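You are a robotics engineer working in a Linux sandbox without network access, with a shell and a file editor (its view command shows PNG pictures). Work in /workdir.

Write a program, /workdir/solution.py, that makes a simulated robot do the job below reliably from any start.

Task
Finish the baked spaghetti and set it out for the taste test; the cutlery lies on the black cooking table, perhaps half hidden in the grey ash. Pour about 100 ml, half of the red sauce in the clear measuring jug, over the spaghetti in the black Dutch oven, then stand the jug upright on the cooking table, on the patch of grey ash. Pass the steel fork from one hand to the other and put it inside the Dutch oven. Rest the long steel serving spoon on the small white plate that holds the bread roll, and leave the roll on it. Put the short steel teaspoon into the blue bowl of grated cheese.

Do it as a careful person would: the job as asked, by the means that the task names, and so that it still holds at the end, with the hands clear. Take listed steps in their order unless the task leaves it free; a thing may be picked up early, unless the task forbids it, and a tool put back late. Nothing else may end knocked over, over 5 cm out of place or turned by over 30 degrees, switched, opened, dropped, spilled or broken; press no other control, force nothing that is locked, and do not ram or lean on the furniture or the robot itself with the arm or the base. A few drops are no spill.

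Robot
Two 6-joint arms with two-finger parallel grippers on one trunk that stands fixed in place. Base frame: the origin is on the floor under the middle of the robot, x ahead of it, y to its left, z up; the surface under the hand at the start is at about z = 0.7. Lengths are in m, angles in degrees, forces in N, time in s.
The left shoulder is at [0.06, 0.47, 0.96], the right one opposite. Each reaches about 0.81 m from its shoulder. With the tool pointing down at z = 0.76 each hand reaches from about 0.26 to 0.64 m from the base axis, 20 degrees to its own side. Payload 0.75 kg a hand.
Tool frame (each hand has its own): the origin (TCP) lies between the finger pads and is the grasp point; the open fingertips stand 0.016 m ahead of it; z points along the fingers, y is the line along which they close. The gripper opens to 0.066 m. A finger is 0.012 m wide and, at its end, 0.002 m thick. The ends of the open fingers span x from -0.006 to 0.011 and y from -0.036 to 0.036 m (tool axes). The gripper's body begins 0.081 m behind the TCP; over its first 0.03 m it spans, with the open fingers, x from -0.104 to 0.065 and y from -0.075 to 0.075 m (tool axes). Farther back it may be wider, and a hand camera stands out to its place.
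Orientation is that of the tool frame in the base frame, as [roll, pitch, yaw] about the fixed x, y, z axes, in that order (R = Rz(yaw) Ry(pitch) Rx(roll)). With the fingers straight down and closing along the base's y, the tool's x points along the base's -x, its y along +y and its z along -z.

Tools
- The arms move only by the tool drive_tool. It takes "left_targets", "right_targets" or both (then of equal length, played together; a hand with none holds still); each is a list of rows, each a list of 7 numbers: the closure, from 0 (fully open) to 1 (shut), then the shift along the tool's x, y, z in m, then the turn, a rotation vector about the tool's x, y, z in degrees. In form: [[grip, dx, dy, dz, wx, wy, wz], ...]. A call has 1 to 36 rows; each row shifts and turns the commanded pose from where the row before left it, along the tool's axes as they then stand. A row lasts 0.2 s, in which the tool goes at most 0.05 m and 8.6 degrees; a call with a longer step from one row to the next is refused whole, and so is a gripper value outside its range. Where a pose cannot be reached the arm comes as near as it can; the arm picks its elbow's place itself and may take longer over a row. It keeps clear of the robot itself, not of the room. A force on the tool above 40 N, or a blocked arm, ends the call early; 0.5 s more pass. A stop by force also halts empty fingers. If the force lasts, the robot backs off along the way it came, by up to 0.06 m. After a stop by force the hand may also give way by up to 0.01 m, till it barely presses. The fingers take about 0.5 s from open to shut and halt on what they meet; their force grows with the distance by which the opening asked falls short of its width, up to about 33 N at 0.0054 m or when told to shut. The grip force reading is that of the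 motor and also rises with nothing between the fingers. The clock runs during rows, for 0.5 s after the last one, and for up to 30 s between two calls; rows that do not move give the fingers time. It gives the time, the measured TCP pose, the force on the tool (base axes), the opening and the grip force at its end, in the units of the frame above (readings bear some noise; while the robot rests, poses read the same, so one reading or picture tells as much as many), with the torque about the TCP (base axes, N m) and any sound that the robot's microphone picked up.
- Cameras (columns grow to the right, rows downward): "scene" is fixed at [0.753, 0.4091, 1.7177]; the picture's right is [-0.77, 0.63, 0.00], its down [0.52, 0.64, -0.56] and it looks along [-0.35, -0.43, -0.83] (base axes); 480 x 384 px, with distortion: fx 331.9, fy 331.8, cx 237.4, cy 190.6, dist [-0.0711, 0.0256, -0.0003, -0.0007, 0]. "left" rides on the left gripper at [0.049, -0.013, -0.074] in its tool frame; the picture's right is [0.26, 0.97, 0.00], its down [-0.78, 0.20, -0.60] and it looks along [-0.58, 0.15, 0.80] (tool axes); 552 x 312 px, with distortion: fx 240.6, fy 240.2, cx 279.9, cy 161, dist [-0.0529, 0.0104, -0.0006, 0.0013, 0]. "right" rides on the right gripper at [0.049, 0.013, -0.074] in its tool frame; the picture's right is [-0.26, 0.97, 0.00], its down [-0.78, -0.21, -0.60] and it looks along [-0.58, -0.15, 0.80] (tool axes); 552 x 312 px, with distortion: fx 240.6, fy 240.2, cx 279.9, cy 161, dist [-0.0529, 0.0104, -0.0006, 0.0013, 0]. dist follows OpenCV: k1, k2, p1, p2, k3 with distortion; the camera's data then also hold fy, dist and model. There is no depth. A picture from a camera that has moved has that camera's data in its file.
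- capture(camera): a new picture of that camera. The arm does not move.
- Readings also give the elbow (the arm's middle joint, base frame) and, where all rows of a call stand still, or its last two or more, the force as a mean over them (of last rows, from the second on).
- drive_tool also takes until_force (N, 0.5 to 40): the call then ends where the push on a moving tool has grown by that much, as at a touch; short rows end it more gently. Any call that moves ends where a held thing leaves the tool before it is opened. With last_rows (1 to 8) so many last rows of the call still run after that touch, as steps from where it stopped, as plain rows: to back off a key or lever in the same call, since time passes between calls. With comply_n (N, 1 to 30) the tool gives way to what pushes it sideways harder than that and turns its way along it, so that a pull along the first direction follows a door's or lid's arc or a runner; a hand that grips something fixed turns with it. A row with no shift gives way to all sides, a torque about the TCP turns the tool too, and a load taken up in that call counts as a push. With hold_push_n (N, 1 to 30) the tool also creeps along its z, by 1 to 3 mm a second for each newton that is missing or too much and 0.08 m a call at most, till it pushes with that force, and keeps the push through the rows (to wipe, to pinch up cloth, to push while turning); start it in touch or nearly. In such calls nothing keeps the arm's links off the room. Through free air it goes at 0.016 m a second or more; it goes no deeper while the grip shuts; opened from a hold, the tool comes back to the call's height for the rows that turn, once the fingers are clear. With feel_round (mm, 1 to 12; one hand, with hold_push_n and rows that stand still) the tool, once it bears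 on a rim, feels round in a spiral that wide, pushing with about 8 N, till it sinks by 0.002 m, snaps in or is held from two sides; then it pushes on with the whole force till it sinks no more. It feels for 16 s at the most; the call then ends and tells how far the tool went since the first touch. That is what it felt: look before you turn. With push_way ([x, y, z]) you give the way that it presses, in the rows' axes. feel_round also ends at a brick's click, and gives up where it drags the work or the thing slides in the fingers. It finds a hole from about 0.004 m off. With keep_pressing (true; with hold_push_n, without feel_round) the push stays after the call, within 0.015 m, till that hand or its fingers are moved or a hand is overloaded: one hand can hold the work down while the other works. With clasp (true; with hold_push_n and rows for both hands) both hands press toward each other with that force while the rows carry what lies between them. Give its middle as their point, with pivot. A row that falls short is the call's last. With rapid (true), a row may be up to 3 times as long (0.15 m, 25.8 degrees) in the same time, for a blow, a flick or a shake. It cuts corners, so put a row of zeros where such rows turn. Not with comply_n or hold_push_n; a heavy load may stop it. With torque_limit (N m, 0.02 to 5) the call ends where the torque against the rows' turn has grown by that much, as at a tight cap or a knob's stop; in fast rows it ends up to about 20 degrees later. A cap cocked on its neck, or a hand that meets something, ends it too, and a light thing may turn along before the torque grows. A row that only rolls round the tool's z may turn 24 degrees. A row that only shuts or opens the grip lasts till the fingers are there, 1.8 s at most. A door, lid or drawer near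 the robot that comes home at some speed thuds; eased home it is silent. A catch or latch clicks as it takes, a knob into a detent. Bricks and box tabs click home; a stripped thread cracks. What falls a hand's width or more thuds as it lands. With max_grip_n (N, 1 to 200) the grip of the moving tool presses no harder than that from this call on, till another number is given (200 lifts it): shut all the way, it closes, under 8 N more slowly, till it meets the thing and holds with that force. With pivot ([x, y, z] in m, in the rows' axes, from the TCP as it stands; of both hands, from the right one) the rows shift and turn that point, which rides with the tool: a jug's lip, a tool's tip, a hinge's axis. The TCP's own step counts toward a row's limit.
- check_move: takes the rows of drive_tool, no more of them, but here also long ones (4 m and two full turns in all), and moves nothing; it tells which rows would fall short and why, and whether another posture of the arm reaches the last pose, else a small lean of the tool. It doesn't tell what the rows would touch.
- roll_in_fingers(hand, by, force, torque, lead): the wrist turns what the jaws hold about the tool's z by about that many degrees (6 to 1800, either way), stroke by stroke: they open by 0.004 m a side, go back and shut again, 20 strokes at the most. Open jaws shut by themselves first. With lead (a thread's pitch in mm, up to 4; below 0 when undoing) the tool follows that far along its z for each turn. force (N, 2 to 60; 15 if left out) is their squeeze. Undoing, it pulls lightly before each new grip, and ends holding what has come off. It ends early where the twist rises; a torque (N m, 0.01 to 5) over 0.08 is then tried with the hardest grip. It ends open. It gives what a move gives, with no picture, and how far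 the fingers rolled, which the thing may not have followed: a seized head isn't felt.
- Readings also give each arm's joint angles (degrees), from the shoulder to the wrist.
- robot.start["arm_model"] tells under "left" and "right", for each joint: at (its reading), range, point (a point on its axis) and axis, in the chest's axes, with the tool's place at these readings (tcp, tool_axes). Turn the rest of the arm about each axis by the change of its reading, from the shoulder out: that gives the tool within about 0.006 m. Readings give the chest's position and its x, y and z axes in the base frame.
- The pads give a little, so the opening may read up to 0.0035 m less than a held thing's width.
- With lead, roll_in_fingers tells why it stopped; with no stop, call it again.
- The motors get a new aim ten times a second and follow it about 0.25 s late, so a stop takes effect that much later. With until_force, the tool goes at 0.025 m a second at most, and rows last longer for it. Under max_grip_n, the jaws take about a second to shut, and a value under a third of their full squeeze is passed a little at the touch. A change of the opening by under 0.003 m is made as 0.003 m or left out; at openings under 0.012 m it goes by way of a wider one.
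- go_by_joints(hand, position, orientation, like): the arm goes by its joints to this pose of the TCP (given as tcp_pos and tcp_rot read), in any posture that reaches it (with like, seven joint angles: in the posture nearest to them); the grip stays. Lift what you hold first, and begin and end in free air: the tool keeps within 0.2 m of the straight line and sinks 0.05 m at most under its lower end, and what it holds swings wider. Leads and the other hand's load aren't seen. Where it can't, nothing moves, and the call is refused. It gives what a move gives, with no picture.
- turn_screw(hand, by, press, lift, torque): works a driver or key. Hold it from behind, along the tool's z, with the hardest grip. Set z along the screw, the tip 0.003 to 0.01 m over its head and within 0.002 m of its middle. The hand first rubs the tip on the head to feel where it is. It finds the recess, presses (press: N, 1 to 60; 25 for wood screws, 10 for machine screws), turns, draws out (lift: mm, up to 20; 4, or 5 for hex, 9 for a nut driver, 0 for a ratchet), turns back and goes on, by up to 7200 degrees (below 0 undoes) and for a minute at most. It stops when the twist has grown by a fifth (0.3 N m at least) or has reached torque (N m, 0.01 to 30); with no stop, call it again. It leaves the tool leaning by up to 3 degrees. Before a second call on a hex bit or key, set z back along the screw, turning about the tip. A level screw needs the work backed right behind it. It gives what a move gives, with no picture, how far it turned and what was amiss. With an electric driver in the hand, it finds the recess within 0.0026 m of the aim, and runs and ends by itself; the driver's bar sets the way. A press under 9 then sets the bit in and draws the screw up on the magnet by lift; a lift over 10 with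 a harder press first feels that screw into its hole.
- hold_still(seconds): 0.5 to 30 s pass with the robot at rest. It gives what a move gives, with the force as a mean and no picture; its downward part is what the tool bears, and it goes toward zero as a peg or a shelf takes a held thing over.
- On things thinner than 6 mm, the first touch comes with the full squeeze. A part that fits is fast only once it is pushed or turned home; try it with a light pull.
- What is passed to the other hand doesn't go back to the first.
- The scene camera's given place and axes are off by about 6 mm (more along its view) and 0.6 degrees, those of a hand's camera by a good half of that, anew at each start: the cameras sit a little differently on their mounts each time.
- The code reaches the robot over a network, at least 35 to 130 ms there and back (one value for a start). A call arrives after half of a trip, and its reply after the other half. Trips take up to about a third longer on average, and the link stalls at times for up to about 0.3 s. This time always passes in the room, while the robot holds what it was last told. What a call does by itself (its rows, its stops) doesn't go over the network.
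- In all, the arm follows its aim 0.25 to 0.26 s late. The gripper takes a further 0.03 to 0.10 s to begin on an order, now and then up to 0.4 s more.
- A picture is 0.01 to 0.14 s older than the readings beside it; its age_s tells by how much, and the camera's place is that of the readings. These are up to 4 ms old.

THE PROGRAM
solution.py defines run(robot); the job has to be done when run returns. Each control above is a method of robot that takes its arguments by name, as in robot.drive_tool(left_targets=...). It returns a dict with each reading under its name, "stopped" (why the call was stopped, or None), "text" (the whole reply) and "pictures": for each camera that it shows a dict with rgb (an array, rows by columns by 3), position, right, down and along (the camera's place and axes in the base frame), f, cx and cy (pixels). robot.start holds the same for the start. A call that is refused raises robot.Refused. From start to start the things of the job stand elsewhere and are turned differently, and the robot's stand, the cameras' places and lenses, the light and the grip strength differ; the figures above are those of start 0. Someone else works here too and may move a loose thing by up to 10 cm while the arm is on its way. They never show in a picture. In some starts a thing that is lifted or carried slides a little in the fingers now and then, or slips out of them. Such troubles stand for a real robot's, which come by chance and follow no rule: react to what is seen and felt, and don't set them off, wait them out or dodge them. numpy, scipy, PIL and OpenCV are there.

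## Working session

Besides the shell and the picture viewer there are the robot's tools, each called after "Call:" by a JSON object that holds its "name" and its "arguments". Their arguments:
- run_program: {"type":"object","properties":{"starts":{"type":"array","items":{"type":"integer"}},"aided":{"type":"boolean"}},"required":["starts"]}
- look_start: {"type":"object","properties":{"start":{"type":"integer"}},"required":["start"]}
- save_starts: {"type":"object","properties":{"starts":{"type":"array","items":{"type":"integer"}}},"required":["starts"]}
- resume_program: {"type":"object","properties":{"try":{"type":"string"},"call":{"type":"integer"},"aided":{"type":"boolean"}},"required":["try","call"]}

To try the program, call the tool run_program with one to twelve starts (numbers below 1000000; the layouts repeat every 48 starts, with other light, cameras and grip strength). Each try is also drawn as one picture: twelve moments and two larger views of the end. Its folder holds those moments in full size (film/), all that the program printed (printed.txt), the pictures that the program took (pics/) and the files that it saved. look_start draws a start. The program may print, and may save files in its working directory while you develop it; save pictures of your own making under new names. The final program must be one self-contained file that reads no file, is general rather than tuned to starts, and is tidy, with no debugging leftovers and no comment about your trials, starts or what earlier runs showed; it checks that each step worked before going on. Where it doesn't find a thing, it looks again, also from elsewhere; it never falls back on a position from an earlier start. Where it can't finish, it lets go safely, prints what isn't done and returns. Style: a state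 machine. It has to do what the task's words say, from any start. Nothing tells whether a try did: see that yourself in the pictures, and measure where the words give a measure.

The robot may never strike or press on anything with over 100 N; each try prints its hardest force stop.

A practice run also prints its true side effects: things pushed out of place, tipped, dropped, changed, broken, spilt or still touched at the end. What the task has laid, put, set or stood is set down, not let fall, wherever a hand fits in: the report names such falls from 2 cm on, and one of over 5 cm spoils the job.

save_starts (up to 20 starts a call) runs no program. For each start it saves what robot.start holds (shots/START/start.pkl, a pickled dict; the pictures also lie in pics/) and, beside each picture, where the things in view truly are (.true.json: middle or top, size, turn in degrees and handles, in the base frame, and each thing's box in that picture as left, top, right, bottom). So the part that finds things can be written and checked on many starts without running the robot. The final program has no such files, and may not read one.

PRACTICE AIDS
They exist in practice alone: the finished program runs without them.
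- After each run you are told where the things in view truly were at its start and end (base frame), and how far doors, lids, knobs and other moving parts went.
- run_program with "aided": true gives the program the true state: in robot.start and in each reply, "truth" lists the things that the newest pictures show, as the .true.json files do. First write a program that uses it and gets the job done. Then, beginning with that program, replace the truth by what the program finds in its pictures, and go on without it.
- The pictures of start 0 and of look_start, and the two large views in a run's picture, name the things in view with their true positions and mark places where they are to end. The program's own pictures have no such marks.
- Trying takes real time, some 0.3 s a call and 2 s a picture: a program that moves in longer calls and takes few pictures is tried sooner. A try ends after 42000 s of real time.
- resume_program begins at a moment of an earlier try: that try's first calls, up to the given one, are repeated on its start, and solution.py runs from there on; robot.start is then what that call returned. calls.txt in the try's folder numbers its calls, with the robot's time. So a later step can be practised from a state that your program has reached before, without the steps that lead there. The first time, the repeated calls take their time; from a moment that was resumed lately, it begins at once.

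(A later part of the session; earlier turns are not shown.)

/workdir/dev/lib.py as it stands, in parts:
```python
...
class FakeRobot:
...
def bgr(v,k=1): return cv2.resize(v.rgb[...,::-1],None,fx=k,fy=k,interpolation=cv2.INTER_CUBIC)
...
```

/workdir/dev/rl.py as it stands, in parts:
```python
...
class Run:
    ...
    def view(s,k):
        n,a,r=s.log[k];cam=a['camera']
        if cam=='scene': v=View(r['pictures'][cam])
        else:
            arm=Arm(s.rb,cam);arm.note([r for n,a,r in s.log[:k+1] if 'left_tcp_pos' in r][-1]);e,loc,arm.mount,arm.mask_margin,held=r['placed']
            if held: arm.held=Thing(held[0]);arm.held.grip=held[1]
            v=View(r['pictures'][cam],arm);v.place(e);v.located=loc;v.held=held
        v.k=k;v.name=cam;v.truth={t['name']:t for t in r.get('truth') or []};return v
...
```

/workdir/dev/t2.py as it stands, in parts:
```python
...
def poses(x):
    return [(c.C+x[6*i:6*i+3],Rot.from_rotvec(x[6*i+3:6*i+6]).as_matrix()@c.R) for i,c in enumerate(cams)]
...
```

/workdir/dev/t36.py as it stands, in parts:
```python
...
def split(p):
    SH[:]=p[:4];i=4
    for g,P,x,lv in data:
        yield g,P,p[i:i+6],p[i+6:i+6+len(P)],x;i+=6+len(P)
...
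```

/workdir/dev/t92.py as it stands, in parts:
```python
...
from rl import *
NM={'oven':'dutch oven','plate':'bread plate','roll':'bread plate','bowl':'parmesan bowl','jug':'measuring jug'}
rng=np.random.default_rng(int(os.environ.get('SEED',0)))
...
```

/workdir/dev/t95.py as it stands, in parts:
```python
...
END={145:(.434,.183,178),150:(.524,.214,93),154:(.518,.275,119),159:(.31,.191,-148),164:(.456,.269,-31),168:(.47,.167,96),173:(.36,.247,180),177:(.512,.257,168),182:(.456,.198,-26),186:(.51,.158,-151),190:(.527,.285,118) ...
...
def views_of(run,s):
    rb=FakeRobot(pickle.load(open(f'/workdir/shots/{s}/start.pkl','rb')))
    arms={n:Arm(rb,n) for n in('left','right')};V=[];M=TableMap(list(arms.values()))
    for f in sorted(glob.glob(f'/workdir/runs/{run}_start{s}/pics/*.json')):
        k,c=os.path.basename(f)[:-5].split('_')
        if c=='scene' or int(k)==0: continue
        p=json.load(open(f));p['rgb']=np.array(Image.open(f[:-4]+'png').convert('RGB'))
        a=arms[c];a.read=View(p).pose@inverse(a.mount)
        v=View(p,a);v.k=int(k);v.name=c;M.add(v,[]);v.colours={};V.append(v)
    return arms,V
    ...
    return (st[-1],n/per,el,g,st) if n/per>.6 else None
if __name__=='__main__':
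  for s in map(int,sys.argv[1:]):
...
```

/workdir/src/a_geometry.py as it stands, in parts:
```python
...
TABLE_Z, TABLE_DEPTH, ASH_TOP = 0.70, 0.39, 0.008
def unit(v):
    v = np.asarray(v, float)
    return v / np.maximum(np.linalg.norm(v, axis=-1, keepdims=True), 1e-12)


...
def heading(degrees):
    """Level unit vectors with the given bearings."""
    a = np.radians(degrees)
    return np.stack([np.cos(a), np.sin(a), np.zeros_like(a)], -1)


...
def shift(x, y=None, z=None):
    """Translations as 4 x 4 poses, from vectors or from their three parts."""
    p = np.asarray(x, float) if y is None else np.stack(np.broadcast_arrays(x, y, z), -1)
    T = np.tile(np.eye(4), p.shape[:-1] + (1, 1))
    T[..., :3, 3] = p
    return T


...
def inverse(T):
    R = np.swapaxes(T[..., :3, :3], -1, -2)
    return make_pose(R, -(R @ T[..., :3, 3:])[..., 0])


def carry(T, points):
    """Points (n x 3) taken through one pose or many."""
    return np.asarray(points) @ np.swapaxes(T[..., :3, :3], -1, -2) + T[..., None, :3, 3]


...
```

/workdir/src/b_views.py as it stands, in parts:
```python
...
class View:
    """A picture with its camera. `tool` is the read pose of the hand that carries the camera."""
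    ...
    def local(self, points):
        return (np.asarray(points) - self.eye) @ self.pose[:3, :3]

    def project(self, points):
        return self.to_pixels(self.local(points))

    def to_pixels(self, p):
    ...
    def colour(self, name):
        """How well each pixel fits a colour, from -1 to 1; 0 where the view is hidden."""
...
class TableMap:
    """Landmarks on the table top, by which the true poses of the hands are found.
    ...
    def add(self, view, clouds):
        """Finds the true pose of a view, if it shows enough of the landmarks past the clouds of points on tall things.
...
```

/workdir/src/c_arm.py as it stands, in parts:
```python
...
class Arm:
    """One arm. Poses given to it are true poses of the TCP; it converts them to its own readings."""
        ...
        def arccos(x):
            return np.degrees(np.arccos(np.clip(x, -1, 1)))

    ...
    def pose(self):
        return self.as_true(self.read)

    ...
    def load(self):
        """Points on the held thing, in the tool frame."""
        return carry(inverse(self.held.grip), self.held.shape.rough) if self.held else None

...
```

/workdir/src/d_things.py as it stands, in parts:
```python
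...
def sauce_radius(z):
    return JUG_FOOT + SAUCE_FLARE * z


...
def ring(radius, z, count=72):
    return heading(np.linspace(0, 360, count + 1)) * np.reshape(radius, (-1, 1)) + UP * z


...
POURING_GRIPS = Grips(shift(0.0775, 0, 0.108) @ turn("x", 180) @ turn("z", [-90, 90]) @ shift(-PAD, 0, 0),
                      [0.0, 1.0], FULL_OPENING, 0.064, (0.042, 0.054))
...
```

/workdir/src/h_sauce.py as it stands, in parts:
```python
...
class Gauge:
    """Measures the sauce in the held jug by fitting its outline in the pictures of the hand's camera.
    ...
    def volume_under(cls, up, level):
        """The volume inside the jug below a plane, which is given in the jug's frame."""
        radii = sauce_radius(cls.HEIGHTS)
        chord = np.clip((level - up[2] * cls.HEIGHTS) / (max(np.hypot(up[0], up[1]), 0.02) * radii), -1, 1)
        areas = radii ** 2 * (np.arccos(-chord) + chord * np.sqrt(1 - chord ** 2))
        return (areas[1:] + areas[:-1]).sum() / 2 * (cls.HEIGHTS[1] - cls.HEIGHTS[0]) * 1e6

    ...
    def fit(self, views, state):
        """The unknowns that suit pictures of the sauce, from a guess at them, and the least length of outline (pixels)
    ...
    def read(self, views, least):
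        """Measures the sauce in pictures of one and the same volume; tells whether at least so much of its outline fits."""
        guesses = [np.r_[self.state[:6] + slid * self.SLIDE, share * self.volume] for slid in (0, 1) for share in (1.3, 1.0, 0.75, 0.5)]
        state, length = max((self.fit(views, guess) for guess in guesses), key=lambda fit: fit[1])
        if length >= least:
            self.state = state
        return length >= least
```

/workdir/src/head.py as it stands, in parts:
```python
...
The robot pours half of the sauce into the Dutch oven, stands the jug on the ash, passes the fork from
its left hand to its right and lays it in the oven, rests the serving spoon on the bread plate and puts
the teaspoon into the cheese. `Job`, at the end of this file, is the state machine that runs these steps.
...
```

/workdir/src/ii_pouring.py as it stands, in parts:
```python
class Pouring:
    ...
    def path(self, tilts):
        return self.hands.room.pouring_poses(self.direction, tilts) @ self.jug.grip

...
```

View /workdir/dev/v.png

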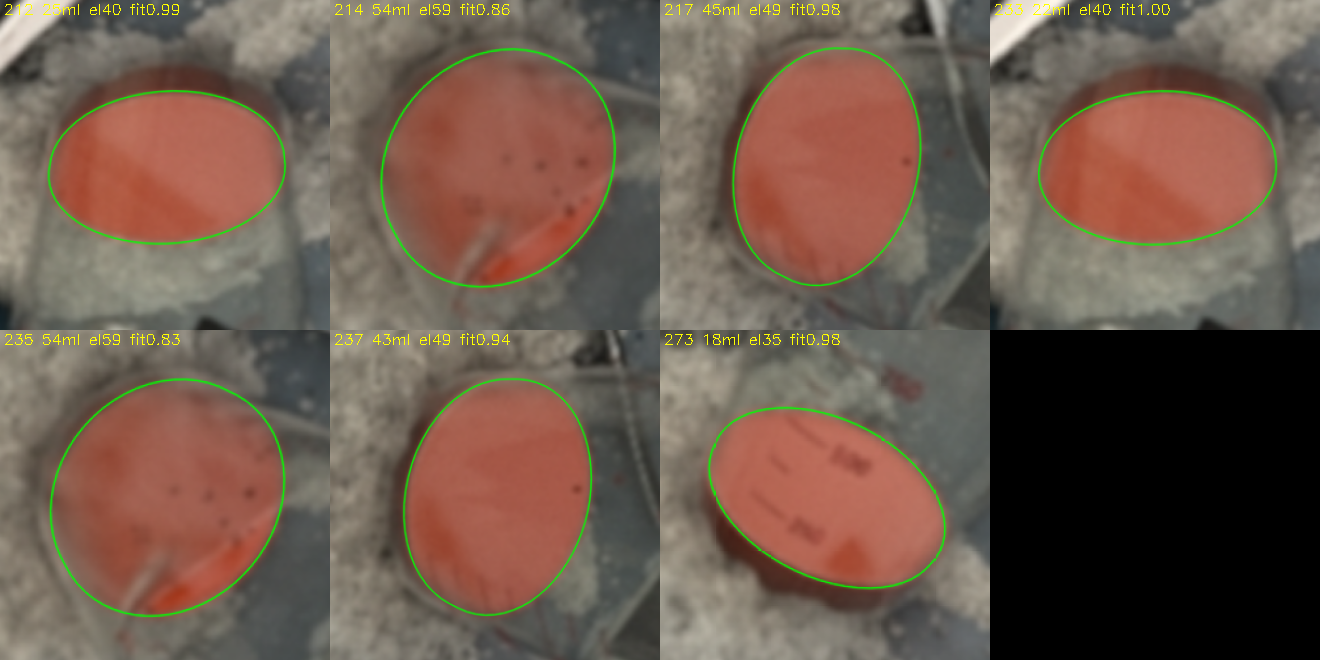

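```bash
cd /workdir/dev && grep -n "SAUCE_TOLERANCE" ../src/j_job.py | head -1; cat > t97.py <<'P'
from t95 import *
def views_of(run,s):
    rb=FakeRobot(pickle.load(open(f'/workdir/shots/{s}/start.pkl','rb')))
    arms={n:Arm(rb,n) for n in('left','right')};V=[];M=TableMap(list(arms.values()))
    T={t['name']:t for f in glob.glob(f'/workdir/shots/{s}/pics/*.true.json') for t in (lambda j:j if isinstance(j,list) else j.get('things',j.get('truth')))(json.load(open(f)))}
    cl=[]
    for n,r,h in (('dutch oven',.19,.16),('bread plate',.075,.06),('parmesan bowl',.06,.06),('measuring jug',.085,.15)):
        if n in T: cl.append(np.vstack([ring(r,0,16),ring(r,h,16)])+np.r_[T[n]['middle'][:2],.7])
    for f in sorted(glob.glob(f'/workdir/runs/{run}_start{s}/pics/*.json')):
        k,c=os.path.basename(f)[:-5].split('_')
        if c=='scene' or int(k)==0: continue
        p=json.load(open(f));p['rgb']=np.array(Image.open(f[:-4]+'png').convert('RGB'))
        a=arms[c];a.read=View(p).pose@inverse(a.mount)
        J=a.pose@inverse(POURING_GRIPS.poses[0]);t=np.degrees(np.arccos(J[2,2]));a.opening=.066
        pour=c=='right' and 22<t<62 and .85<J[2,3]<1 and np.linalg.norm(carry(J,Gauge.SPOUT[None])[0,:2]-T['dutch oven']['middle'][:2])<.17 and (View(p,a).colour('sauce')>0).sum()>6000
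        if pour: a.opening=.0475
        v=View(p,a);v.k=int(k);v.name=c;v.pour=pour;v.tilt=t
        if not pour: M.add(v,cl)
        v.colours={};V.append(v)
    return arms,V
class Disc(Gauge):
    SPREAD=np.r_[.003,.003,.03,np.radians([.01,.01,.01]),1.]
    def __init__(s,xy,z): s.T=shift(xy[0],xy[1],TABLE_Z);s.state=np.r_[0,0,z,0,0,0,0]
    def outline(s,view,state):
        p=view.local(carry(s.T,ring(sauce_radius(state[2]),0,60)[:60]+state[:3]));sl=p[:,:2]/p[:,2:]
        c=sl[cv2.convexHull(sl.astype(np.float32),returnPoints=False)[:,0]]
        return c,unit(np.roll(c,-1,0)-c)@[[0,-1],[1,0]]
def level(V,xy,z):
    out=[]
    for v in V:
        if not v.located: continue
        c=np.r_[xy,TABLE_Z+z];u=v.project(ring(.055,0,16)+c)
        if (u.min(0)<5).any() or (u.max(0)>[v.width-5,v.height-5]).any() or v.local(c)[2]<.05: continue
        if unit(v.eye-c)[2]>.87: continue
        g=Disc(xy,z);st,n=g.fit([v],g.state);cc,_=g.outline(v,st);per=np.linalg.norm(cc-np.roll(cc,1,0),axis=1).sum()*v.K[0,0]
        if n/per>.6 and np.hypot(*st[:2])<.01: out.append(st[2])
    return out
if __name__=='__main__':
  for s in map(int,sys.argv[1:]):
    arms,V=views_of('034',s);ax=lambda t:np.array(t[:2])-.015*heading(t[2])[:2]
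    P=[v for v in V if v.pour];g=Gauge(POURING_GRIPS.poses[0],200);out=[];ims=[]
    def show(v):
        im=bgr(v,1);c,_=g.outline(v,g.state);u=v.to_pixels(np.c_[c,np.ones(len(c))])
        cv2.polylines(im,[np.round(u*16).astype(np.int32)],True,(0,255,0),1,cv2.LINE_AA,4);im=im[:312,110:440].copy();cv2.putText(im,f'{s} {g.volume:.0f}ml',(3,14),0,.5,(0,255,255),1);ims.append(im)
    out.append(round(g.volume) if g.read(P[:2],140) else -1);show(P[1])
    for v in P[2:]: out.append(round(g.volume) if g.read([v],140) else -1)
    show(P[-1]);cv2.imwrite(f'/tmp/g{s}.png',np.hstack(ims))
    E=level([v for v in V if v.k>P[-1].k],ax(END[s]),.018)
    print(s,[round(v.tilt) for v in P],'held:',out,'poured',out[0]-out[-1],f'({(out[0]-out[-1])/out[0]:.0%}) | end level mm',np.array(E)*1e3,
      round(Gauge.volume_under(np.array([.0,0,1]),np.median(E))) if E else '',flush=True)
P
export OMP_NUM_THREADS=1 OPENBLAS_NUM_THREADS=1 && (python3 t97.py 145 150 154 159 164 168 > /tmp/a.txt 2>&1 & python3 t97.py 173 177 182 186 190 195 > /tmp/b.txt 2>&1; wait; cat /tmp/a.txt /tmp/b.txt | cut -c1-260 | tail -30)
```

```text
25:    SAUCE_TOLERANCE = 8.0
Traceback (most recent call last):
  File "/workdir/dev/t97.py", line 40, in <module>
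    arms,V=views_of('034',s);ax=lambda t:np.array(t[:2])-.015*heading(t[2])[:2]
           ~~~~~~~~^^^^^^^^^
  File "/workdir/dev/t97.py", line 8, in views_of
    if n in T: cl.append(np.vstack([ring(r,0,16),ring(r,h,16)])+np.r_[T[n]['middle'][:2],.7])
                                                                      ~~~~^^^^^^^^^^
KeyError: 'middle'
Traceback (most recent call last):
  File "/workdir/dev/t97.py", line 40, in <module>
    arms,V=views_of('034',s);ax=lambda t:np.array(t[:2])-.015*heading(t[2])[:2]
           ~~~~~~~~^^^^^^^^^
  File "/workdir/dev/t97.py", line 8, in views_of
    if n in T: cl.append(np.vstack([ring(r,0,16),ring(r,h,16)])+np.r_[T[n]['middle'][:2],.7])
                                                                      ~~~~^^^^^^^^^^
KeyError: 'middle'
```

```bash
cd /workdir/dev && head -c 400 ../shots/145/pics/000_scene.true.json; echo; K=$(python3 -c "
import json;j=json.load(open('../shots/145/pics/000_scene.true.json'));t=(j if isinstance(j,list) else j.get('things',j.get('truth')))[0];print([k for k,v in t.items() if isinstance(v,list) and len(v)==3][0])"); echo $K; sed -i "s/\['middle'\]/['$K']/g" t97.py
export OMP_NUM_THREADS=1 OPENBLAS_NUM_THREADS=1 && (python3 t97.py 145 150 154 159 164 168 > /tmp/a.txt 2>&1 & python3 t97.py 173 177 182 186 190 195 > /tmp/b.txt 2>&1; wait; cat /tmp/a.txt /tmp/b.txt | cut -c1-260 | tail -30)
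```

```text
{"time_s": 0.0, "things": [{"name": "measuring jug", "centre": [0.315, -0.03, 0.772], "size": [0.173, 0.12, 0.145], "yaw": 180.0, "tilt": 0, "foot_top_z": [0.7, 0.845], "handles": [[0.235, -0.03, 0.78]], "box": [213, 134, 260, 180]}, {"name": "dutch oven", "centre": [0.453, -0.32, 0.777], "size": [0.38, 0.326, 0.153], "yaw": -13.0, "tilt": 0, "foot_top_z": [0.7, 0.853], "handles": [[0.627, -0.357,
centre
145 [33, 51, 49] held: [212, 181] poured 31 (15%) | end level mm [] 
150 [33, 51, 51, 51] held: [213, 176, 112] poured 101 (47%) | end level mm [] 
154 [33, 52, 50, 51] held: [216, 182, 113] poured 103 (48%) | end level mm [] 
159 [34, 53, 51, 51, 50] held: [212, 174, 122, 113] poured 99 (47%) | end level mm [] 
164 [33, 52, 51, 52] held: [216, 180, 116] poured 100 (46%) | end level mm [] 
168 [33, 51, 50, 50, 50] held: [215, 175, 125, 115] poured 100 (47%) | end level mm [] 
173 [34, 51, 50, 51] held: [210, 179, 116] poured 94 (45%) | end level mm [19.1 21.4 16.6 20.  16.1 15. ] 101
177 [34, 51, 50, 50, 51] held: [213, 177, 118, 102] poured 111 (52%) | end level mm [] 
182 [34, 51, 51, 50] held: [199, 123, 106] poured 93 (47%) | end level mm [14.1 13.5] 69
Traceback (most recent call last):
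  File "/workdir/dev/t97.py", line 45, in <module>
    out.append(round(g.volume) if g.read(P[:2],140) else -1);show(P[1])
                                                                  ~^^^
IndexError: list index out of range
```

```bash
cd /workdir/dev && python3 - <<'P'
import re
s=open('t97.py').read()
s=s.replace("(View(p,a).colour('sauce')>0).sum()>6000","int(k)>40 and (View(p,a).colour('sauce')>0).sum()>1500").replace("<.17 and","<.22 and").replace(".85<J[2,3]<1 ",".83<J[2,3]<1.02 ")
open('t97.py','w').write(s)
P
export OMP_NUM_THREADS=1 OPENBLAS_NUM_THREADS=1 && (python3 t97.py 145 150 154 159 164 168 > /tmp/a.txt 2>&1 & python3 t97.py 173 177 182 186 190 195 > /tmp/b.txt 2>&1; wait; cat /tmp/a.txt /tmp/b.txt | cut -c1-260 | tail -30)
```

```text
145 [33, 51, 49, 50, 50] held: [212, 181, 117, 99] poured 113 (53%) | end level mm [] 
150 [33, 51, 51, 51] held: [213, 176, 112] poured 101 (47%) | end level mm [] 
154 [33, 52, 50, 51] held: [216, 182, 113] poured 103 (48%) | end level mm [] 
159 [34, 53, 51, 51, 50] held: [212, 174, 122, 113] poured 99 (47%) | end level mm [] 
164 [33, 52, 51, 52] held: [216, 180, 116] poured 100 (46%) | end level mm [] 
168 [33, 51, 50, 50, 50] held: [215, 175, 125, 115] poured 100 (47%) | end level mm [] 
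173 [34, 51, 50, 51] held: [210, 179, 116] poured 94 (45%) | end level mm [19.1 21.4 16.6 20.  16.1 15. ] 101
177 [34, 51, 50, 50, 51] held: [213, 177, 118, 102] poured 111 (52%) | end level mm [] 
182 [34, 51, 51, 50] held: [199, 123, 106] poured 93 (47%) | end level mm [14.1 13.5] 69
186 [33, 52] held: [213] poured 0 (0%) | end level mm [] 
190 [34, 51, 51, 51] held: [213, 175, 117] poured 96 (45%) | end level mm [18.7] 108
195 [33, 51, 50, 51] held: [210, 168, 115] poured 95 (45%) | end level mm [19.3 18.8 19.5] 113
```

```bash
cd /workdir/dev && sed -i "s/ and (View(p,a).colour('sauce')>0).sum()>1500/ and ((p['rgb'].astype(float)@[1,-2,1])>25).sum()>3000/" t97.py && export OMP_NUM_THREADS=1 OPENBLAS_NUM_THREADS=1 && python3 t97.py 186 182 && python3 - <<'P'
import cv2,numpy as np
S=[145,150,154,159,164,168,173,177,182,186,190,195]
I=[cv2.imread(f'/tmp/g{s}.png') for s in S]
M=np.vstack([np.hstack(I[i:i+3]) for i in range(0,12,3)]);cv2.imwrite('v.png',cv2.resize(M,None,fx=.8,fy=.8,interpolation=cv2.INTER_AREA))
P
```

```text
186 [33, 52, 51, 52] held: [213, 181, 117] poured 96 (45%) | end level mm [] 
182 [34, 51, 51, 50] held: [199, 123, 106] poured 93 (47%) | end level mm [14.1 13.5] 69
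```

View /workdir/dev/v.png

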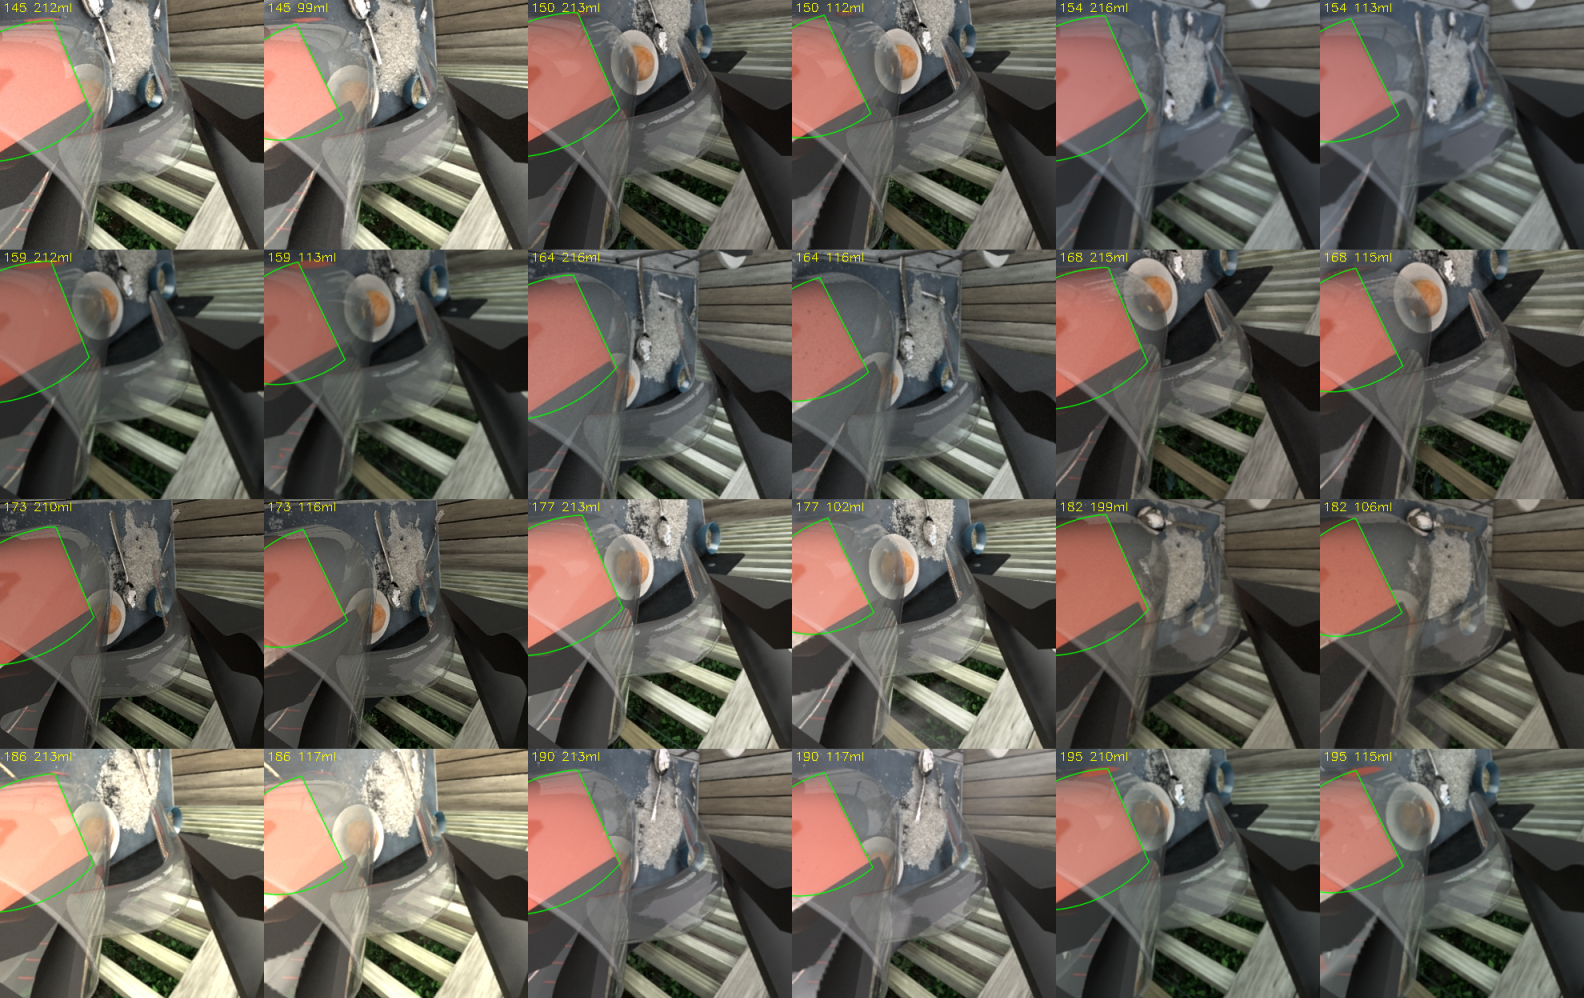

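```bash
cd /workdir && python3 - <<'P'
import json,glob,numpy as np,cv2
def near(s,pt,n):
    out=[]
    for f in sorted(glob.glob(f'runs/034_start{s}/pics/*.json'))[::-1]:
        j=json.load(open(f));d=np.array(pt)-j['position'];z=d@j['along']
        if z<.05 or 'scene' in f: continue
        u=j['cx']+j['f']*(d@j['right'])/z;v=j['cy']+j['f']*(d@j['down'])/z
        if 70<u<480 and 30<v<200 and z<.45:
            im=cv2.imread(f[:-4]+'png');cv2.putText(im,f'{s} {f[-14:-5]}',(3,14),0,.5,(0,255,255),1);out.append(im)
        if len(out)==n: break
    return out
I=near(173,(.51,.06,.72),5)
f=sorted(glob.glob('runs/034_start173/film/*.png'))[-1];im=cv2.imread(f)[120:240,300:512];I.append(cv2.resize(im,(552,312),interpolation=cv2.INTER_CUBIC))
while len(I)%2: I.append(0*I[0])
cv2.imwrite('dev/v.png',np.vstack([np.hstack(I[i:i+2]) for i in range(0,len(I),2)]))
P
```

```text
(no output)
```

View /workdir/dev/v.png

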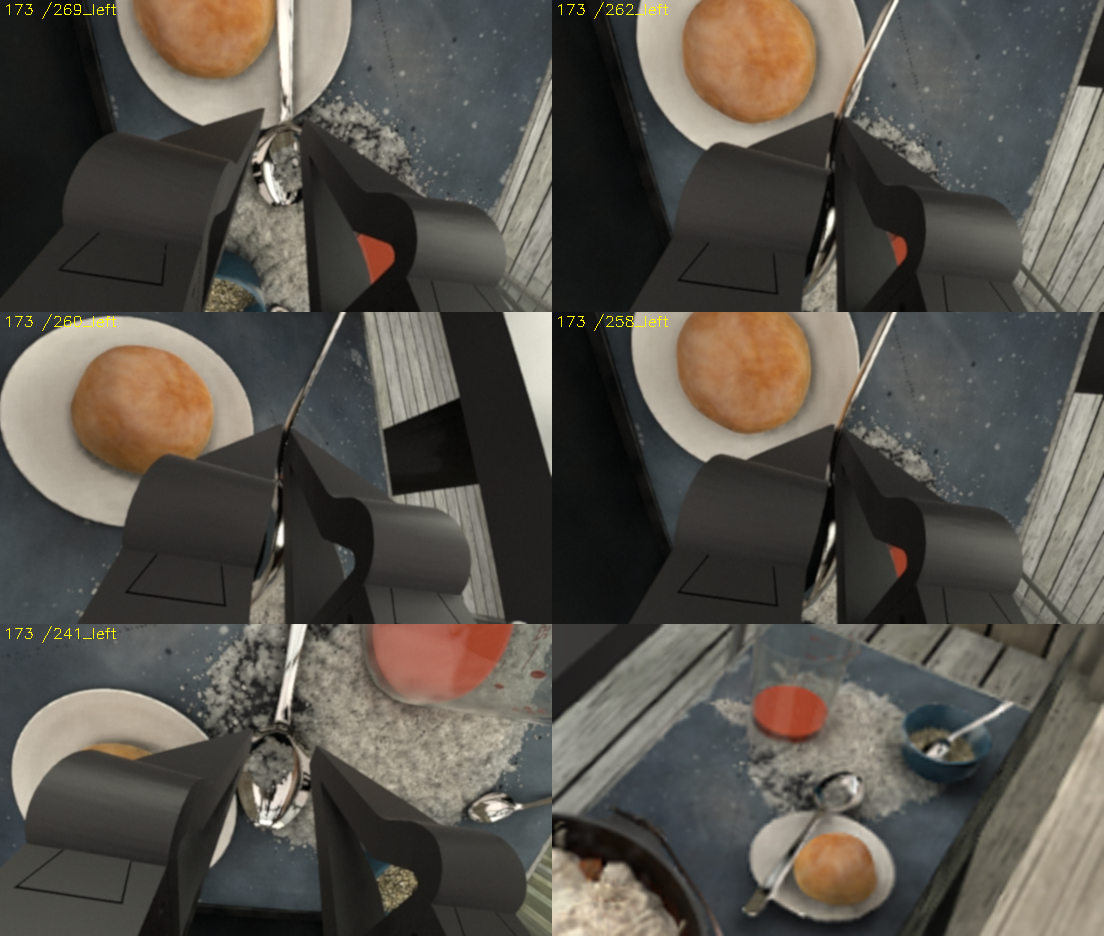

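```bash
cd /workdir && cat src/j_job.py
```

```text
# ------------------------------------------------------------------ the job

class State(enum.Enum):
    """Each state's value is the name of the job's method that does its work and returns the next state."""

    SURVEY = "survey"
    SEEK = "seek"
    MAKE_ROOM = "make_room"
    TAKE_JUG = "take_jug"
    POUR = "pour"
    STAND_JUG = "stand_jug"
    TAKE_FORK = "take_fork"
    PASS_FORK = "pass_fork"
    LAY_CUTLERY = "lay_cutlery"
    CHECK = "check"
    RECOVER = "recover"
    FINISH = "finish"
    END = None


class Job:
    MOST_VISITS, MOST_SURVEYS = 12, 4
    SAUCE_TOLERANCE = 8.0
    # Besides setbacks, pictures that show too little make the fits fail.
    TROUBLES = (Setback, ValueError, IndexError, cv2.error)

    def __init__(self, robot):
        self.hands = Hands(robot)
        self.room, self.things, (self.left, self.right) = self.hands.room, self.hands.things, self.hands.arms
        self.jug, self.fork = self.things["jug"], self.things["fork"]
        self.ash_places = self.sauce_to_keep = self.setback = None
        self.poured = False

    def run(self):
        for arm in self.hands.arms:
            arm.take_command()
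        state, visits = State.SURVEY, Counter()
        while state is not State.END:
            visits[state] += 1
            if visits[state] > (self.MOST_SURVEYS if state is State.SURVEY else self.MOST_VISITS):
                state = State.FINISH
            try:
                state = getattr(self, state.value)()
            except (*self.TROUBLES, self.hands.robot.Refused) as setback:
                print(f"{state.name}: {setback}")
                self.setback, state = setback, State.RECOVER
        undone = ["pouring the sauce"] * (not self.poured) + ["passing the fork"] * (not self.room.fork_passed)
        undone += [f"placing the {name}" for name in ("jug", *CUTLERY) if not self.things[name].checked]
        print("Not done: " + ", ".join(undone) if undone else "The job is done.")

    def missing(self):
        return [thing for thing in self.things.values() if thing.pose is None and not thing.lost]

    def unchecked(self):
        return [thing for thing in self.things.values() if thing.done and not thing.checked]

    def open_pieces(self):
        """The cutlery that is still to be laid, in its order."""
        return [thing for thing in map(self.things.get, CUTLERY) if not (thing.done or thing.pose is None)]

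    def next_step(self):
        """The first step that is still open."""
        if self.missing():
            return State.SURVEY if any(thing.last_seen is None for thing in self.missing()) else State.SEEK
        if self.unchecked():
            return State.CHECK
        if not self.jug.done and self.ash_places is None:
            return State.MAKE_ROOM
        if not self.poured:
            return State.POUR if self.right.held is self.jug and self.right.opening > POURING_GRIPS.widths[0] else State.TAKE_JUG
        if not self.jug.done:
            return State.STAND_JUG
        if self.fork in self.open_pieces() and not self.room.fork_passed:
            return State.PASS_FORK if self.left.held is self.fork else State.TAKE_FORK
        return State.LAY_CUTLERY if self.open_pieces() else State.FINISH

    def survey(self):
        self.ash_places = None
        self.hands.survey()
        return self.next_step()

    def seek(self):
        if self.missing() != [self.jug]:
            self.ash_places = None
        self.hands.seek(self.missing())
        return self.next_step()

    def make_room(self):
        """Sets aside the cutlery that the jug would stand on, or keep the hands from, once it is on the ash."""
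        for arm in self.hands.arms:
            if arm.held and arm.held is not self.jug:
                self.hands.put_away(arm)
        places, aside = self.room.ash_plan(self.hands.ash)
        if aside:
            self.hands.carry_out(*aside)
        else:
            self.ash_places = places
        return self.next_step()

    def take_jug(self):
        takers = {self.right: self.room.pouring_grips()}
        move = self.room.best_pick(self.jug, takers) if self.jug.standing else None
        if move is None:
            self.hands.bring_within_reach(self.jug, takers)
        else:
            self.hands.take(self.jug, move, takers[self.right])
        return self.next_step()

    def pour(self):
        pouring = Pouring(self.hands)
        self.hands.park(self.left)
        self.hands.go(self.right, pouring.path([0])[0])
        self.hands.follow_oven()
        try:
            pouring.measure([pouring.picture(34)])
            if self.sauce_to_keep is None:
                self.sauce_to_keep = self.hands.sauce - (PORTION + self.hands.sauce / 2) / 2
            for share in (0.5, 1, 1, 1, 1):
                if self.hands.sauce > self.sauce_to_keep + self.SAUCE_TOLERANCE:
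                    pouring.pour_off(share * (self.hands.sauce - self.sauce_to_keep))
            self.poured = self.hands.sauce <= self.sauce_to_keep + self.SAUCE_TOLERANCE
        finally:
            if self.right.held:
                pouring.tip(0, 0.45)
        return self.next_step()

    def stand_jug(self):
        """Only the left hand reaches the ash; the right one leaves the jug for it between the arms."""
        poses, costs = self.ash_places
        turning = apart(poses, self.jug.pose)[1] / 120
        move = self.room.best_move(self.jug, [self.left], GRIPS["jug"], poses, costs + turning, self.room.loose_pieces())
        if move is None:
            grips = self.room.standing_grips(poses, costs)
            if not len(grips.costs):
                self.ash_places = None
            self.hands.bring_within_reach(self.jug, {self.left: grips})
        else:
            self.hands.carry_out(self.jug, move)
            self.jug.done = True
        return self.next_step()

    def make_way(self, thing):
        """Brings a piece of cutlery within reach. If the jug bars it, the jug has to be stood anew."""
        if self.room.bars(self.jug, thing):
            self.jug.done, self.jug.checked, self.ash_places = False, False, None
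        else:
            self.hands.bring_within_reach(thing, self.room.takers(thing))

    def take_fork(self):
        takers = self.room.takers(self.fork)
        move = self.room.best_pick(self.fork, takers)
        if move is None:
            self.make_way(self.fork)
        else:
            self.hands.take(self.fork, move, takers[self.left])
        return self.next_step()

    def pass_fork(self):
        self.hands.pass_fork()
        return self.next_step()

    def lay_cutlery(self):
        """Brings the next piece of cutlery to its place."""
        thing = self.open_pieces()[0]
        move = self.room.best_move(thing, self.room.layers(thing), GRIPS[thing.name], *self.room.homes(thing))
        if move is None:
            self.make_way(thing)
        else:
            self.hands.carry_out(thing, move, self.things[HOMES[thing.name][0]])
            thing.done = True
        return self.next_step()

    def check(self):
        self.hands.verify(self.unchecked()[0])
        return self.next_step()

    def recover(self):
        """Takes empty hands back from what they were at, and drops from the record what is in doubt."""
        thing, blocked = getattr(self.setback, "thing", None), getattr(self.setback, "blocked", None)
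        doubted = {thing} if thing else set(self.room.beside(blocked) if blocked and not blocked.held else ())
        if self.things["plate"] in doubted:
            doubted.add(self.things["roll"])
        cramped = [arm for arm in self.hands.arms if not arm.held and self.room.cramped(arm)]
        for thing in doubted:
            thing.forget()
        self.hands.check_holds()
        for arm in cramped:
            self.hands.back_off(arm)
        return self.next_step()

    def finish(self):
        """Leaves both hands empty and clear of everything."""
        for arm in sorted(self.hands.arms, key=lambda arm: arm.held is not None):
            with contextlib.suppress(*self.TROUBLES, self.hands.robot.Refused):
                if arm.held:
                    self.hands.put_away(arm)
                self.hands.park(arm)
        return State.END


def run(robot):
    Job(robot).run()
```

```bash
cd /workdir && cat src/i_handling.py
```

```text
# ------------------------------------------------------------------ handling

class Hands(Lookout):
    """Picks things up, passes them on and sets them down."""

    APPROACH, CLOSE, LAST_WAY, NUDGE = 0.075, 0.03, 0.015, 0.015

    def __init__(self, robot):
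        super().__init__(robot)
        self.sauce = 2 * PORTION

    def check_holds(self):
        """Checks by the latest readings that both hands still hold what they held."""
        reply = max((arm.reply for arm in self.arms), key=lambda reply: reply["clock"])
        for arm in self.arms:
            arm.note(reply)
            arm.check_hold()

    def close_in(self, arm, thing, grip, grips, locate):
        """Brings the open fingers round a thing and shuts them. On the way `locate` is given the hand's
        pictures, to correct the thing's pose. After a miss the fingers reach in farther."""
        grip, views = grip @ shift(0, 0, 0.002 * min(thing.misses, 3)), []
        arm.asked_opening = grips.opening
        self.go(arm, withdrawn(thing.pose @ grip, self.APPROACH))
        for distance, within in ((self.APPROACH, 0.006), (self.CLOSE, 0.004), (0.0, 0.0025)):
            if views:
                arm.settle(withdrawn(thing.pose @ grip, distance), within)
            for _ in range(4):
                before = thing.pose @ grip
                views.append(self.snap(arm))
                locate(views)
                arm.settle(withdrawn(thing.pose @ grip, distance), within)
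                if apart(before, thing.pose @ grip)[0] < 0.004:
                    break
                del views[:-1]
        self.check_holds()
        self.grasp(arm, thing, grip, grips)

    def grasp(self, arm, thing, grip, grips):
        """Shuts the fingers on a thing, which comes to lie midway between them."""
        offset = (inverse(thing.pose @ grip) @ arm.pose)[:3, 3]
        shut = arm.shut() or arm.shut()
        if not (shut and grips.widths[0] <= arm.opening <= grips.widths[1]):
            thing.misses += shut
            arm.set_opening(grips.opening)
            raise Setback(f"the {arm.name} hand did not get hold of the {thing.name}")
        arm.held, arm.grips, thing.grip, thing.misses = thing, grips, grip @ shift(offset * [1, 0, 1]), 0

    def take(self, thing, move, grips):
        """Picks a thing up from the table."""
        arm = move.arm
        self.park(self.room.other(arm))
        self.close_in(arm, thing, move.grip, grips, lambda views: self.confirm(thing, views))
        lifted = raised(arm.pose, 0.04)
        arm.follow(line(arm.pose, lifted), 0.2)
        arm.settle(lifted, 0.01)
        arm.check_hold()

    def hover(self, arm, pose):
        """Brings the held thing over a pose and takes a picture there."""
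        self.park(self.room.other(arm))
        self.go(arm, raised(pose @ arm.held.grip, 0.045 if arm.held.name == "jug" else self.APPROACH))
        return self.snap(arm)

    def put(self, move, holder=None):
        """Sets the held thing down; `holder` is what it is set on, if that is not the table.
        A thing that has slid in the fingers touches down early, and is then pushed no farther."""
        arm, thing, goal = move.arm, move.arm.held, move.goal
        view = self.hover(arm, goal)
        if holder is self.things["oven"]:
            self.follow_oven()
        elif holder:
            rest = inverse(holder.pose) @ goal
            if in_sight(view, holder.shape, holder.pose) <= self.LEAST_SIGHT:
                view = self.look_at(holder.shape, holder.pose, [view])
                self.hover(arm, goal)
            self.confirm(holder, [view])
            goal = holder.pose @ rest
        if arm.settle(raised(goal @ thing.grip, self.LAST_WAY), 0.003):
            if holder is self.things["plate"]:
                goal = self.slide_in(arm, goal)
            self.touch_down(arm, raised(goal @ thing.grip, -0.003 * (thing.name == "jug")))
        thing.pose = goal
        self.let_go(arm)

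    def touch_down(self, arm, pose):
        """Lowers a hand slowly to a pose, or until its load stops it close above that."""
        try:
            arm.follow(line(arm.pose, pose), 0.09, free=False)
        except Setback as setback:
            if not setback.blocked or apart(arm.pose, pose)[0] > 2 * self.LAST_WAY:
                raise

    def slide_in(self, arm, pose):
        """Moves the spoon sideways, just above the plate, to where it cannot slide off the rim, and returns that pose.
        This nudges the roll aside."""
        plate, roll, across = self.things["plate"], self.things["roll"], pose[:3, 1]
        nudge = shift(self.NUDGE * across * np.sign((plate.centre - pose[:3, 3]) @ across))
        above = raised(pose @ arm.held.grip, 0.005)
        arm.follow(through(arm.pose, above, nudge @ above), 0.09, free=False)
        roll.pose = nudge @ roll.pose
        return nudge @ pose

    def let_go(self, arm):
        arm.held.grip = arm.held = None
        with contextlib.suppress(Setback):
            arm.set_opening(arm.grips.release)
            self.back_off(arm)

    def back_off(self, arm):
        """Draws an empty hand back along its fingers, as far as the arm reaches."""
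        path = line(arm.pose, withdrawn(arm.pose, self.APPROACH))
        leeway = arm.reach(path)
        path = path[np.logical_and.accumulate(leeway > min(leeway[0], 0) - 3)]
        if len(path) > 1:
            arm.follow(path, 0.35, free=False)

    def carry_out(self, thing, move, holder=None):
        """Makes a planned move of a thing. If there is none, further plans make do with less room."""
        if move is None:
            self.room.margin /= 2
            raise Setback(f"there is no way to move the {thing.name}")
        if move.arm.held is not thing:
            self.take(thing, move, GRIPS[thing.name])
        self.put(move, holder)

    def bring_within_reach(self, thing, takers):
        """Puts a thing down where one of the takers can pick it up, or else clears away what keeps the hands from it."""
        move = self.room.best_move(thing, self.arms, GRIPS[thing.name], *self.room.stopovers(thing, takers))
        aside = None if move else self.room.clearing_move()
        self.carry_out(*(aside or (thing, move)))

    def put_away(self, arm):
        """Puts what a hand holds on a free place, or failing that lowers it on to what is under it."""
        with contextlib.suppress(Setback):
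            self.carry_out(arm.held, self.room.best_move(arm.held, [arm], GRIPS[arm.held.name], *self.room.free_places(arm.held)))
        if arm.held:
            path = line(arm.pose, raised(arm.pose, -0.5))
            free = self.room.clearance(arm, path, self.room.obstacles(), load=arm.load, floor=TABLE_Z) > 0
            path = path[np.logical_and.accumulate(free)]
            if len(path) > 1:
                arm.follow(path, 0.2, free=False)
            arm.held.pose = arm.pose @ inverse(arm.held.grip)
            self.let_go(arm)

    def pass_fork(self):
        """The right hand takes the fork from the left."""
        giver, taker, fork = self.left, self.right, self.left.held
        move = self.room.handover()
        if move is None:
            raise Setback("there is no room to pass the fork")
        if apart(giver.pose, move.goal @ fork.grip)[0] > 0.02:
            self.park(taker)
            self.go(giver, move.goal @ fork.grip)
        giver.settle(move.goal @ fork.grip, 0.008)
        self.snap(giver)
        fork.pose = expected = giver.pose @ inverse(fork.grip)

        def locate(views):
            seen = refine_freely([view.whole() for view in views], FORK_HANDLE, expected, giver.pose, (0.005, 0.004, 0.004, 0, 2, 1))
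            fork.pose = shift(((seen - expected) @ move.grip)[:3, 3]) @ expected

        self.close_in(taker, fork, move.grip, PASSING_GRIPS, locate)
        giver.held = None
        giver.set_opening(GRIPS["fork"].opening)
        self.back_off(giver)
        self.check_holds()
        self.room.fork_passed = True
```

```bash
cd /workdir && cat src/g_watch.py
```

```text
# ------------------------------------------------------------------ looking

class Lookout:
    """Moves the arms about, takes pictures and keeps the room's record up to date."""

    NEAR_CORNER, FAR_CORNER = np.array([0.21, -0.58]), np.array([0.68, 0.46])
    SLANTS = (0, 12, 24, 36, 48)
    LEAST_SIGHT = 0.2
    # The least evidence that a thing lies where it was let go.
    AT_REST = {"jug": 0.5, "fork": 0.5, "serving spoon": 0.8, "teaspoon": 0.9}

    def __init__(self, robot):
        self.robot = robot
        self.left, self.right = self.arms = [Arm(robot, name) for name in ("left", "right")]
        self.room = Planner(self.arms)
        self.things = self.room.things
        self.map = TableMap(self.arms)
        self.views = []
        self.scene = View(robot.start["pictures"]["scene"])
        self.ash = None

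    def go(self, arm, *goals):
        """Moves an arm to the first of the goals to which there is a free way."""
        for goal in goals:
            path = self.room.route(arm, goal)
            if path is not None:
                arm.follow(path, 0.7 if arm.held else 1.0)
                return
        raise Setback(f"the {arm.name} arm has no free way")

    def park(self, arm):
        """Takes an arm out of the way, high over its own side."""
        rest = shift(0.28, arm.shoulder[1], 1.12) @ turn("y", 180)
        if arm.held:
            rest = rest @ turn("z", np.clip(arm.joints(arm.read)[5], -120, 120))
        if apart(arm.pose, rest)[0] > 0.04:
            self.go(arm, rest)

    def snap(self, arm):
        """Takes a picture with a hand's camera and finds from where it was taken."""
        view = View(self.robot.capture(camera=arm.name)["pictures"][arm.name], arm)
        view = view.without([cloud for hand in self.arms if hand.held
                             for cloud in hulls(hand.held, hand.pose @ inverse(hand.held.grip))])
        self.map.add(view, [cloud for thing in self.things.values() if thing.standing and thing.shape.radius
                            for cloud in hulls(thing, thing.pose)])
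        return view

    def look(self, arm, points, distance, earlier):
        """Takes a picture of the points from a direction in which the earlier views have not seen them."""
        if not arm.held:
            arm.asked_opening = FULL_OPENING
        self.park(self.room.other(arm))
        for farther in (0, 0.08, 0.16):
            poses = self.room.outlooks(arm, points, distance + farther, self.SLANTS, earlier)
            if len(poses):
                self.go(arm, *poses[:12])
                return self.snap(arm)
        raise Setback(f"the {arm.name} hand finds no place to look from")

    def looker(self, spot):
        """The arm that is to look at a spot: the nearer one, unless the jug fills its camera's view."""
        arm = self.left if spot[1] > 0.04 else self.right
        return self.room.other(arm) if arm.held is self.things["jug"] else arm

    def look_at(self, shape, pose, earlier):
        """Takes a close picture of a thing."""
        points = carry(pose, shape.outline)
        distance = 0.1 + 1.1 * np.linalg.norm(points - points.mean(0), axis=1).max()
        return self.look(self.looker(pose[:3, 3]), points[::len(points) // 24 + 1], max(distance, 0.2), earlier)

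    def look_over(self, low, high, level, count, earlier=()):
        """Adds pictures of a part of the table to the views."""
        points = level_grid(low, high, 0.04, level).reshape(-1, 3)
        arm = self.looker(points.mean(0))
        for k in range(count):
            self.views.append(self.look(arm, points, 0.36 if k < 3 else 0.3, [*self.views, *earlier]))

    def survey(self):
        """Looks over the whole table, and finds the missing things and the loose cutlery on it.
        Until one survey has been completed, all things are sought afresh."""
        for arm in self.arms if self.views else ():
            self.park(arm)
        wanted = [thing for thing in self.things.values() if self.ash is None or thing.pose is None or thing in self.room.loose_pieces()]
        for thing in wanted:
            thing.pose = thing.last_seen = None
        earlier, self.views = self.views[-8:], []
        self.look_over((0.24, 0.02), (0.66, 0.44), 0.705, 6, earlier)
        self.look_over((0.24, -0.14), (0.62, 0.16), 0.74, 3, earlier)
        self.look_over((0.26, -0.52), (0.62, -0.16), 0.83, 2, earlier)
        if not self.room.table.standing:
            self.calibrate()
            self.find(self.room.table)
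        for thing in wanted:
            self.find(thing)
        if self.ash is None:
            self.ash = ash_spots(self.cleared(self.views), self.room.table.pose)

    def seek(self, things):
        """Looks for things round the places where they were last."""
        self.views, middle = [], np.inf
        for thing in things:
            spot, thing.last_seen = np.clip(thing.last_seen[:2], self.NEAR_CORNER + 0.09, self.FAR_CORNER - 0.09), None
            if np.linalg.norm(spot - middle) > 0.06:
                middle = spot
                self.look_over(spot - 0.14, spot + 0.15, TABLE_Z + thing.shape.height / 2, 3)
            self.find(thing)

    def calibrate(self):
        """Finds where each hand's camera truly sits, by where it sees the open fingers, and corrects the views."""
        for arm in self.arms:
            own = [view for view in self.views if view.arm is arm]
            arm.remount(finger_offset(own))
            for view in own:
                view.place(difference(view.tool, view.pose @ inverse(arm.mount)))
        self.map.adjust()
        for view in self.views:
            if not view.located:
                view.place(view.basis @ view.arm.error_weights)

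    def cleared(self, views, thing=None):
        """The views with only the bare table and the given thing left in them."""
        clouds = [cloud for other in self.things.values() if other.standing and other is not thing for cloud in hulls(other, other.pose)]
        return [view.without(clouds, self.room.table.pose) for view in views]

    def search(self, thing):
        """A thing's most likely pose, the evidence for it, and whether it clearly beats all other poses."""
        shape, views, distinct = thing.shape, [view.downward() for view in self.views], True
        if thing.name == "table":
            pose = find_by_colour(views, shape, (0.17, 0.30), (0.36, 0.52))
        elif thing.name == "oven":
            pose = find_by_colour(views, shape, self.NEAR_CORNER, (self.FAR_CORNER[0], -0.05))
        elif thing.name in CUTLERY:
            views = self.cleared(views, thing)
            pose, distinct = find_by_edges(views, shape, EdgeStack(views, *self.room.worktop))
        else:
            oven = self.things["oven"]
            views = [view.without(hulls(oven, oven.pose)) for view in views]
            pose = find_by_colour(views, shape, *self.room.worktop)
            if thing.name == "jug":
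                pose, distinct = find_handle(views, shape, pose)
        strength, sight = evidence(views, shape, pose)
        return pose, strength * (sight > 1.2), distinct

    def find(self, thing):
        """Finds a thing in the pictures, and looks more closely as long as they leave a doubt.
        A piece of cutlery that is not found does not keep the other things from being sought."""
        for looks in range(5):
            if looks:
                self.views.append(self.look_at(thing.shape, pose, self.views))
            pose, strength, distinct = self.search(thing)
            share = exposed(self.views, thing.shape, pose) if thing.name in CUTLERY else 1.0
            if strength > share * (0.7 - 0.05 * looks) and (distinct or looks > 2):
                thing.pose, thing.strength, thing.absences = pose, min(strength, 1.0), 0
                return
        if thing.name not in CUTLERY:
            raise Setback(f"the {thing.name} was not found")
        thing.absences += 1
        print(f"The {thing.name} was not found on the table.")

    def confirm(self, thing, views):
        """Sharpens a thing's pose with fresh pictures. The last of them must not show that it has gone."""
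        if thing.name in CUTLERY:
            views = self.cleared(views, thing)
        shape, last = thing.shape, views[-1:]
        pose = refine(last, shape, thing.pose, 0.01)
        here, sight = evidence(last, shape, pose)
        there, _ = evidence(last, shape, rival(*last, shape, pose), max(sight, 0.3))
        if sight > self.LEAST_SIGHT and (here < 0.3 * thing.strength or there > (1.1 + 0.2 * len(views)) * here):
            raise Setback(f"the {thing.name} is not where it was", thing)
        thing.pose = refine(views, shape, thing.pose, 0.01 / len(views))

    def follow_oven(self):
        """Checks the oven's place with the scene camera; a hand that is over it sees too little of it."""
        oven, view = self.things["oven"], View(self.robot.capture(camera="scene")["pictures"]["scene"])
        before, now = (find_by_colour([v], oven.shape, oven.centre[:2] - 0.13, oven.centre[:2] + 0.13) for v in (self.scene, view))
        if evidence([view], oven.shape, now)[0] > 0.8 and apart(now, np.array([before, oven.pose]))[0].min() > 0.032:
            self.scene, oven.pose = view, now
            raise Setback("the oven has been moved")

    def verify(self, thing):
        """Checks in pictures that a thing is where a hand has just let it go."""
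        arm = min(self.arms, key=lambda arm: apart(arm.pose, thing.pose)[0])
        views, spread = [], (0.008, 0.008, 0.007, 8, 5, 8) if thing.name in CUTLERY else (0.006, 0.006, 0.002, 0, 0, 5)
        shape = FORK_TINES if thing.name == "fork" else thing.shape
        for looks in range(3):
            views.append(self.look_at(shape, thing.pose, views) if looks else self.snap(arm))
            pose = refine_freely(views[-1:], shape, thing.pose, thing.pose @ shift(shape.outline.mean(0)), spread)
            strength, sight = evidence(views[-1:], shape, pose)
            if sight > 0.3 and strength > self.AT_REST[thing.name]:
                thing.checked = True
                return
        thing.absences += 1
        raise Setback(f"the {thing.name} is not seen where it was put", thing)
```

```bash
cd /workdir && cat > dev/t98.py <<'P'
# montage of a try's pictures: t98.py RUN cam k0 k1 [step] [cols]
import sys,glob,cv2,numpy as np,os
run,cam,k0,k1=sys.argv[1:5];step=int(sys.argv[5]) if len(sys.argv)>5 else 1;cols=int(sys.argv[6]) if len(sys.argv)>6 else 4
I=[]
for f in [f for f in sorted(glob.glob(f'/workdir/runs/{run}/pics/*{cam}.png')) if int(k0)<=int(os.path.basename(f)[:3])<=int(k1)][::step]:
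    im=cv2.imread(f);w=1560//cols;im=cv2.resize(im,(w,w*312//552),interpolation=cv2.INTER_AREA);cv2.putText(im,os.path.basename(f)[:-4],(3,14),0,.5,(0,255,255),1);I.append(im)
while len(I)%cols: I.append(0*I[0])
cv2.imwrite('/workdir/dev/v.png',np.vstack([np.hstack(I[i:i+cols]) for i in range(0,len(I),cols)]))
P
ls runs/034_start182/pics/*right.png | xargs -n1 basename | cut -c1-3 | tr '\n' ' '; python3 dev/t98.py 034_start182 right 60 240 1 5
```

```text
000 023 025 028 031 033 036 098 100 102 105 111 113 115 117 123 125 127 131 136 138 141 143 145 148 150 174 176 178 187 190 197 204 208 245 247 249 252 254 257 259 266 272 274 
```

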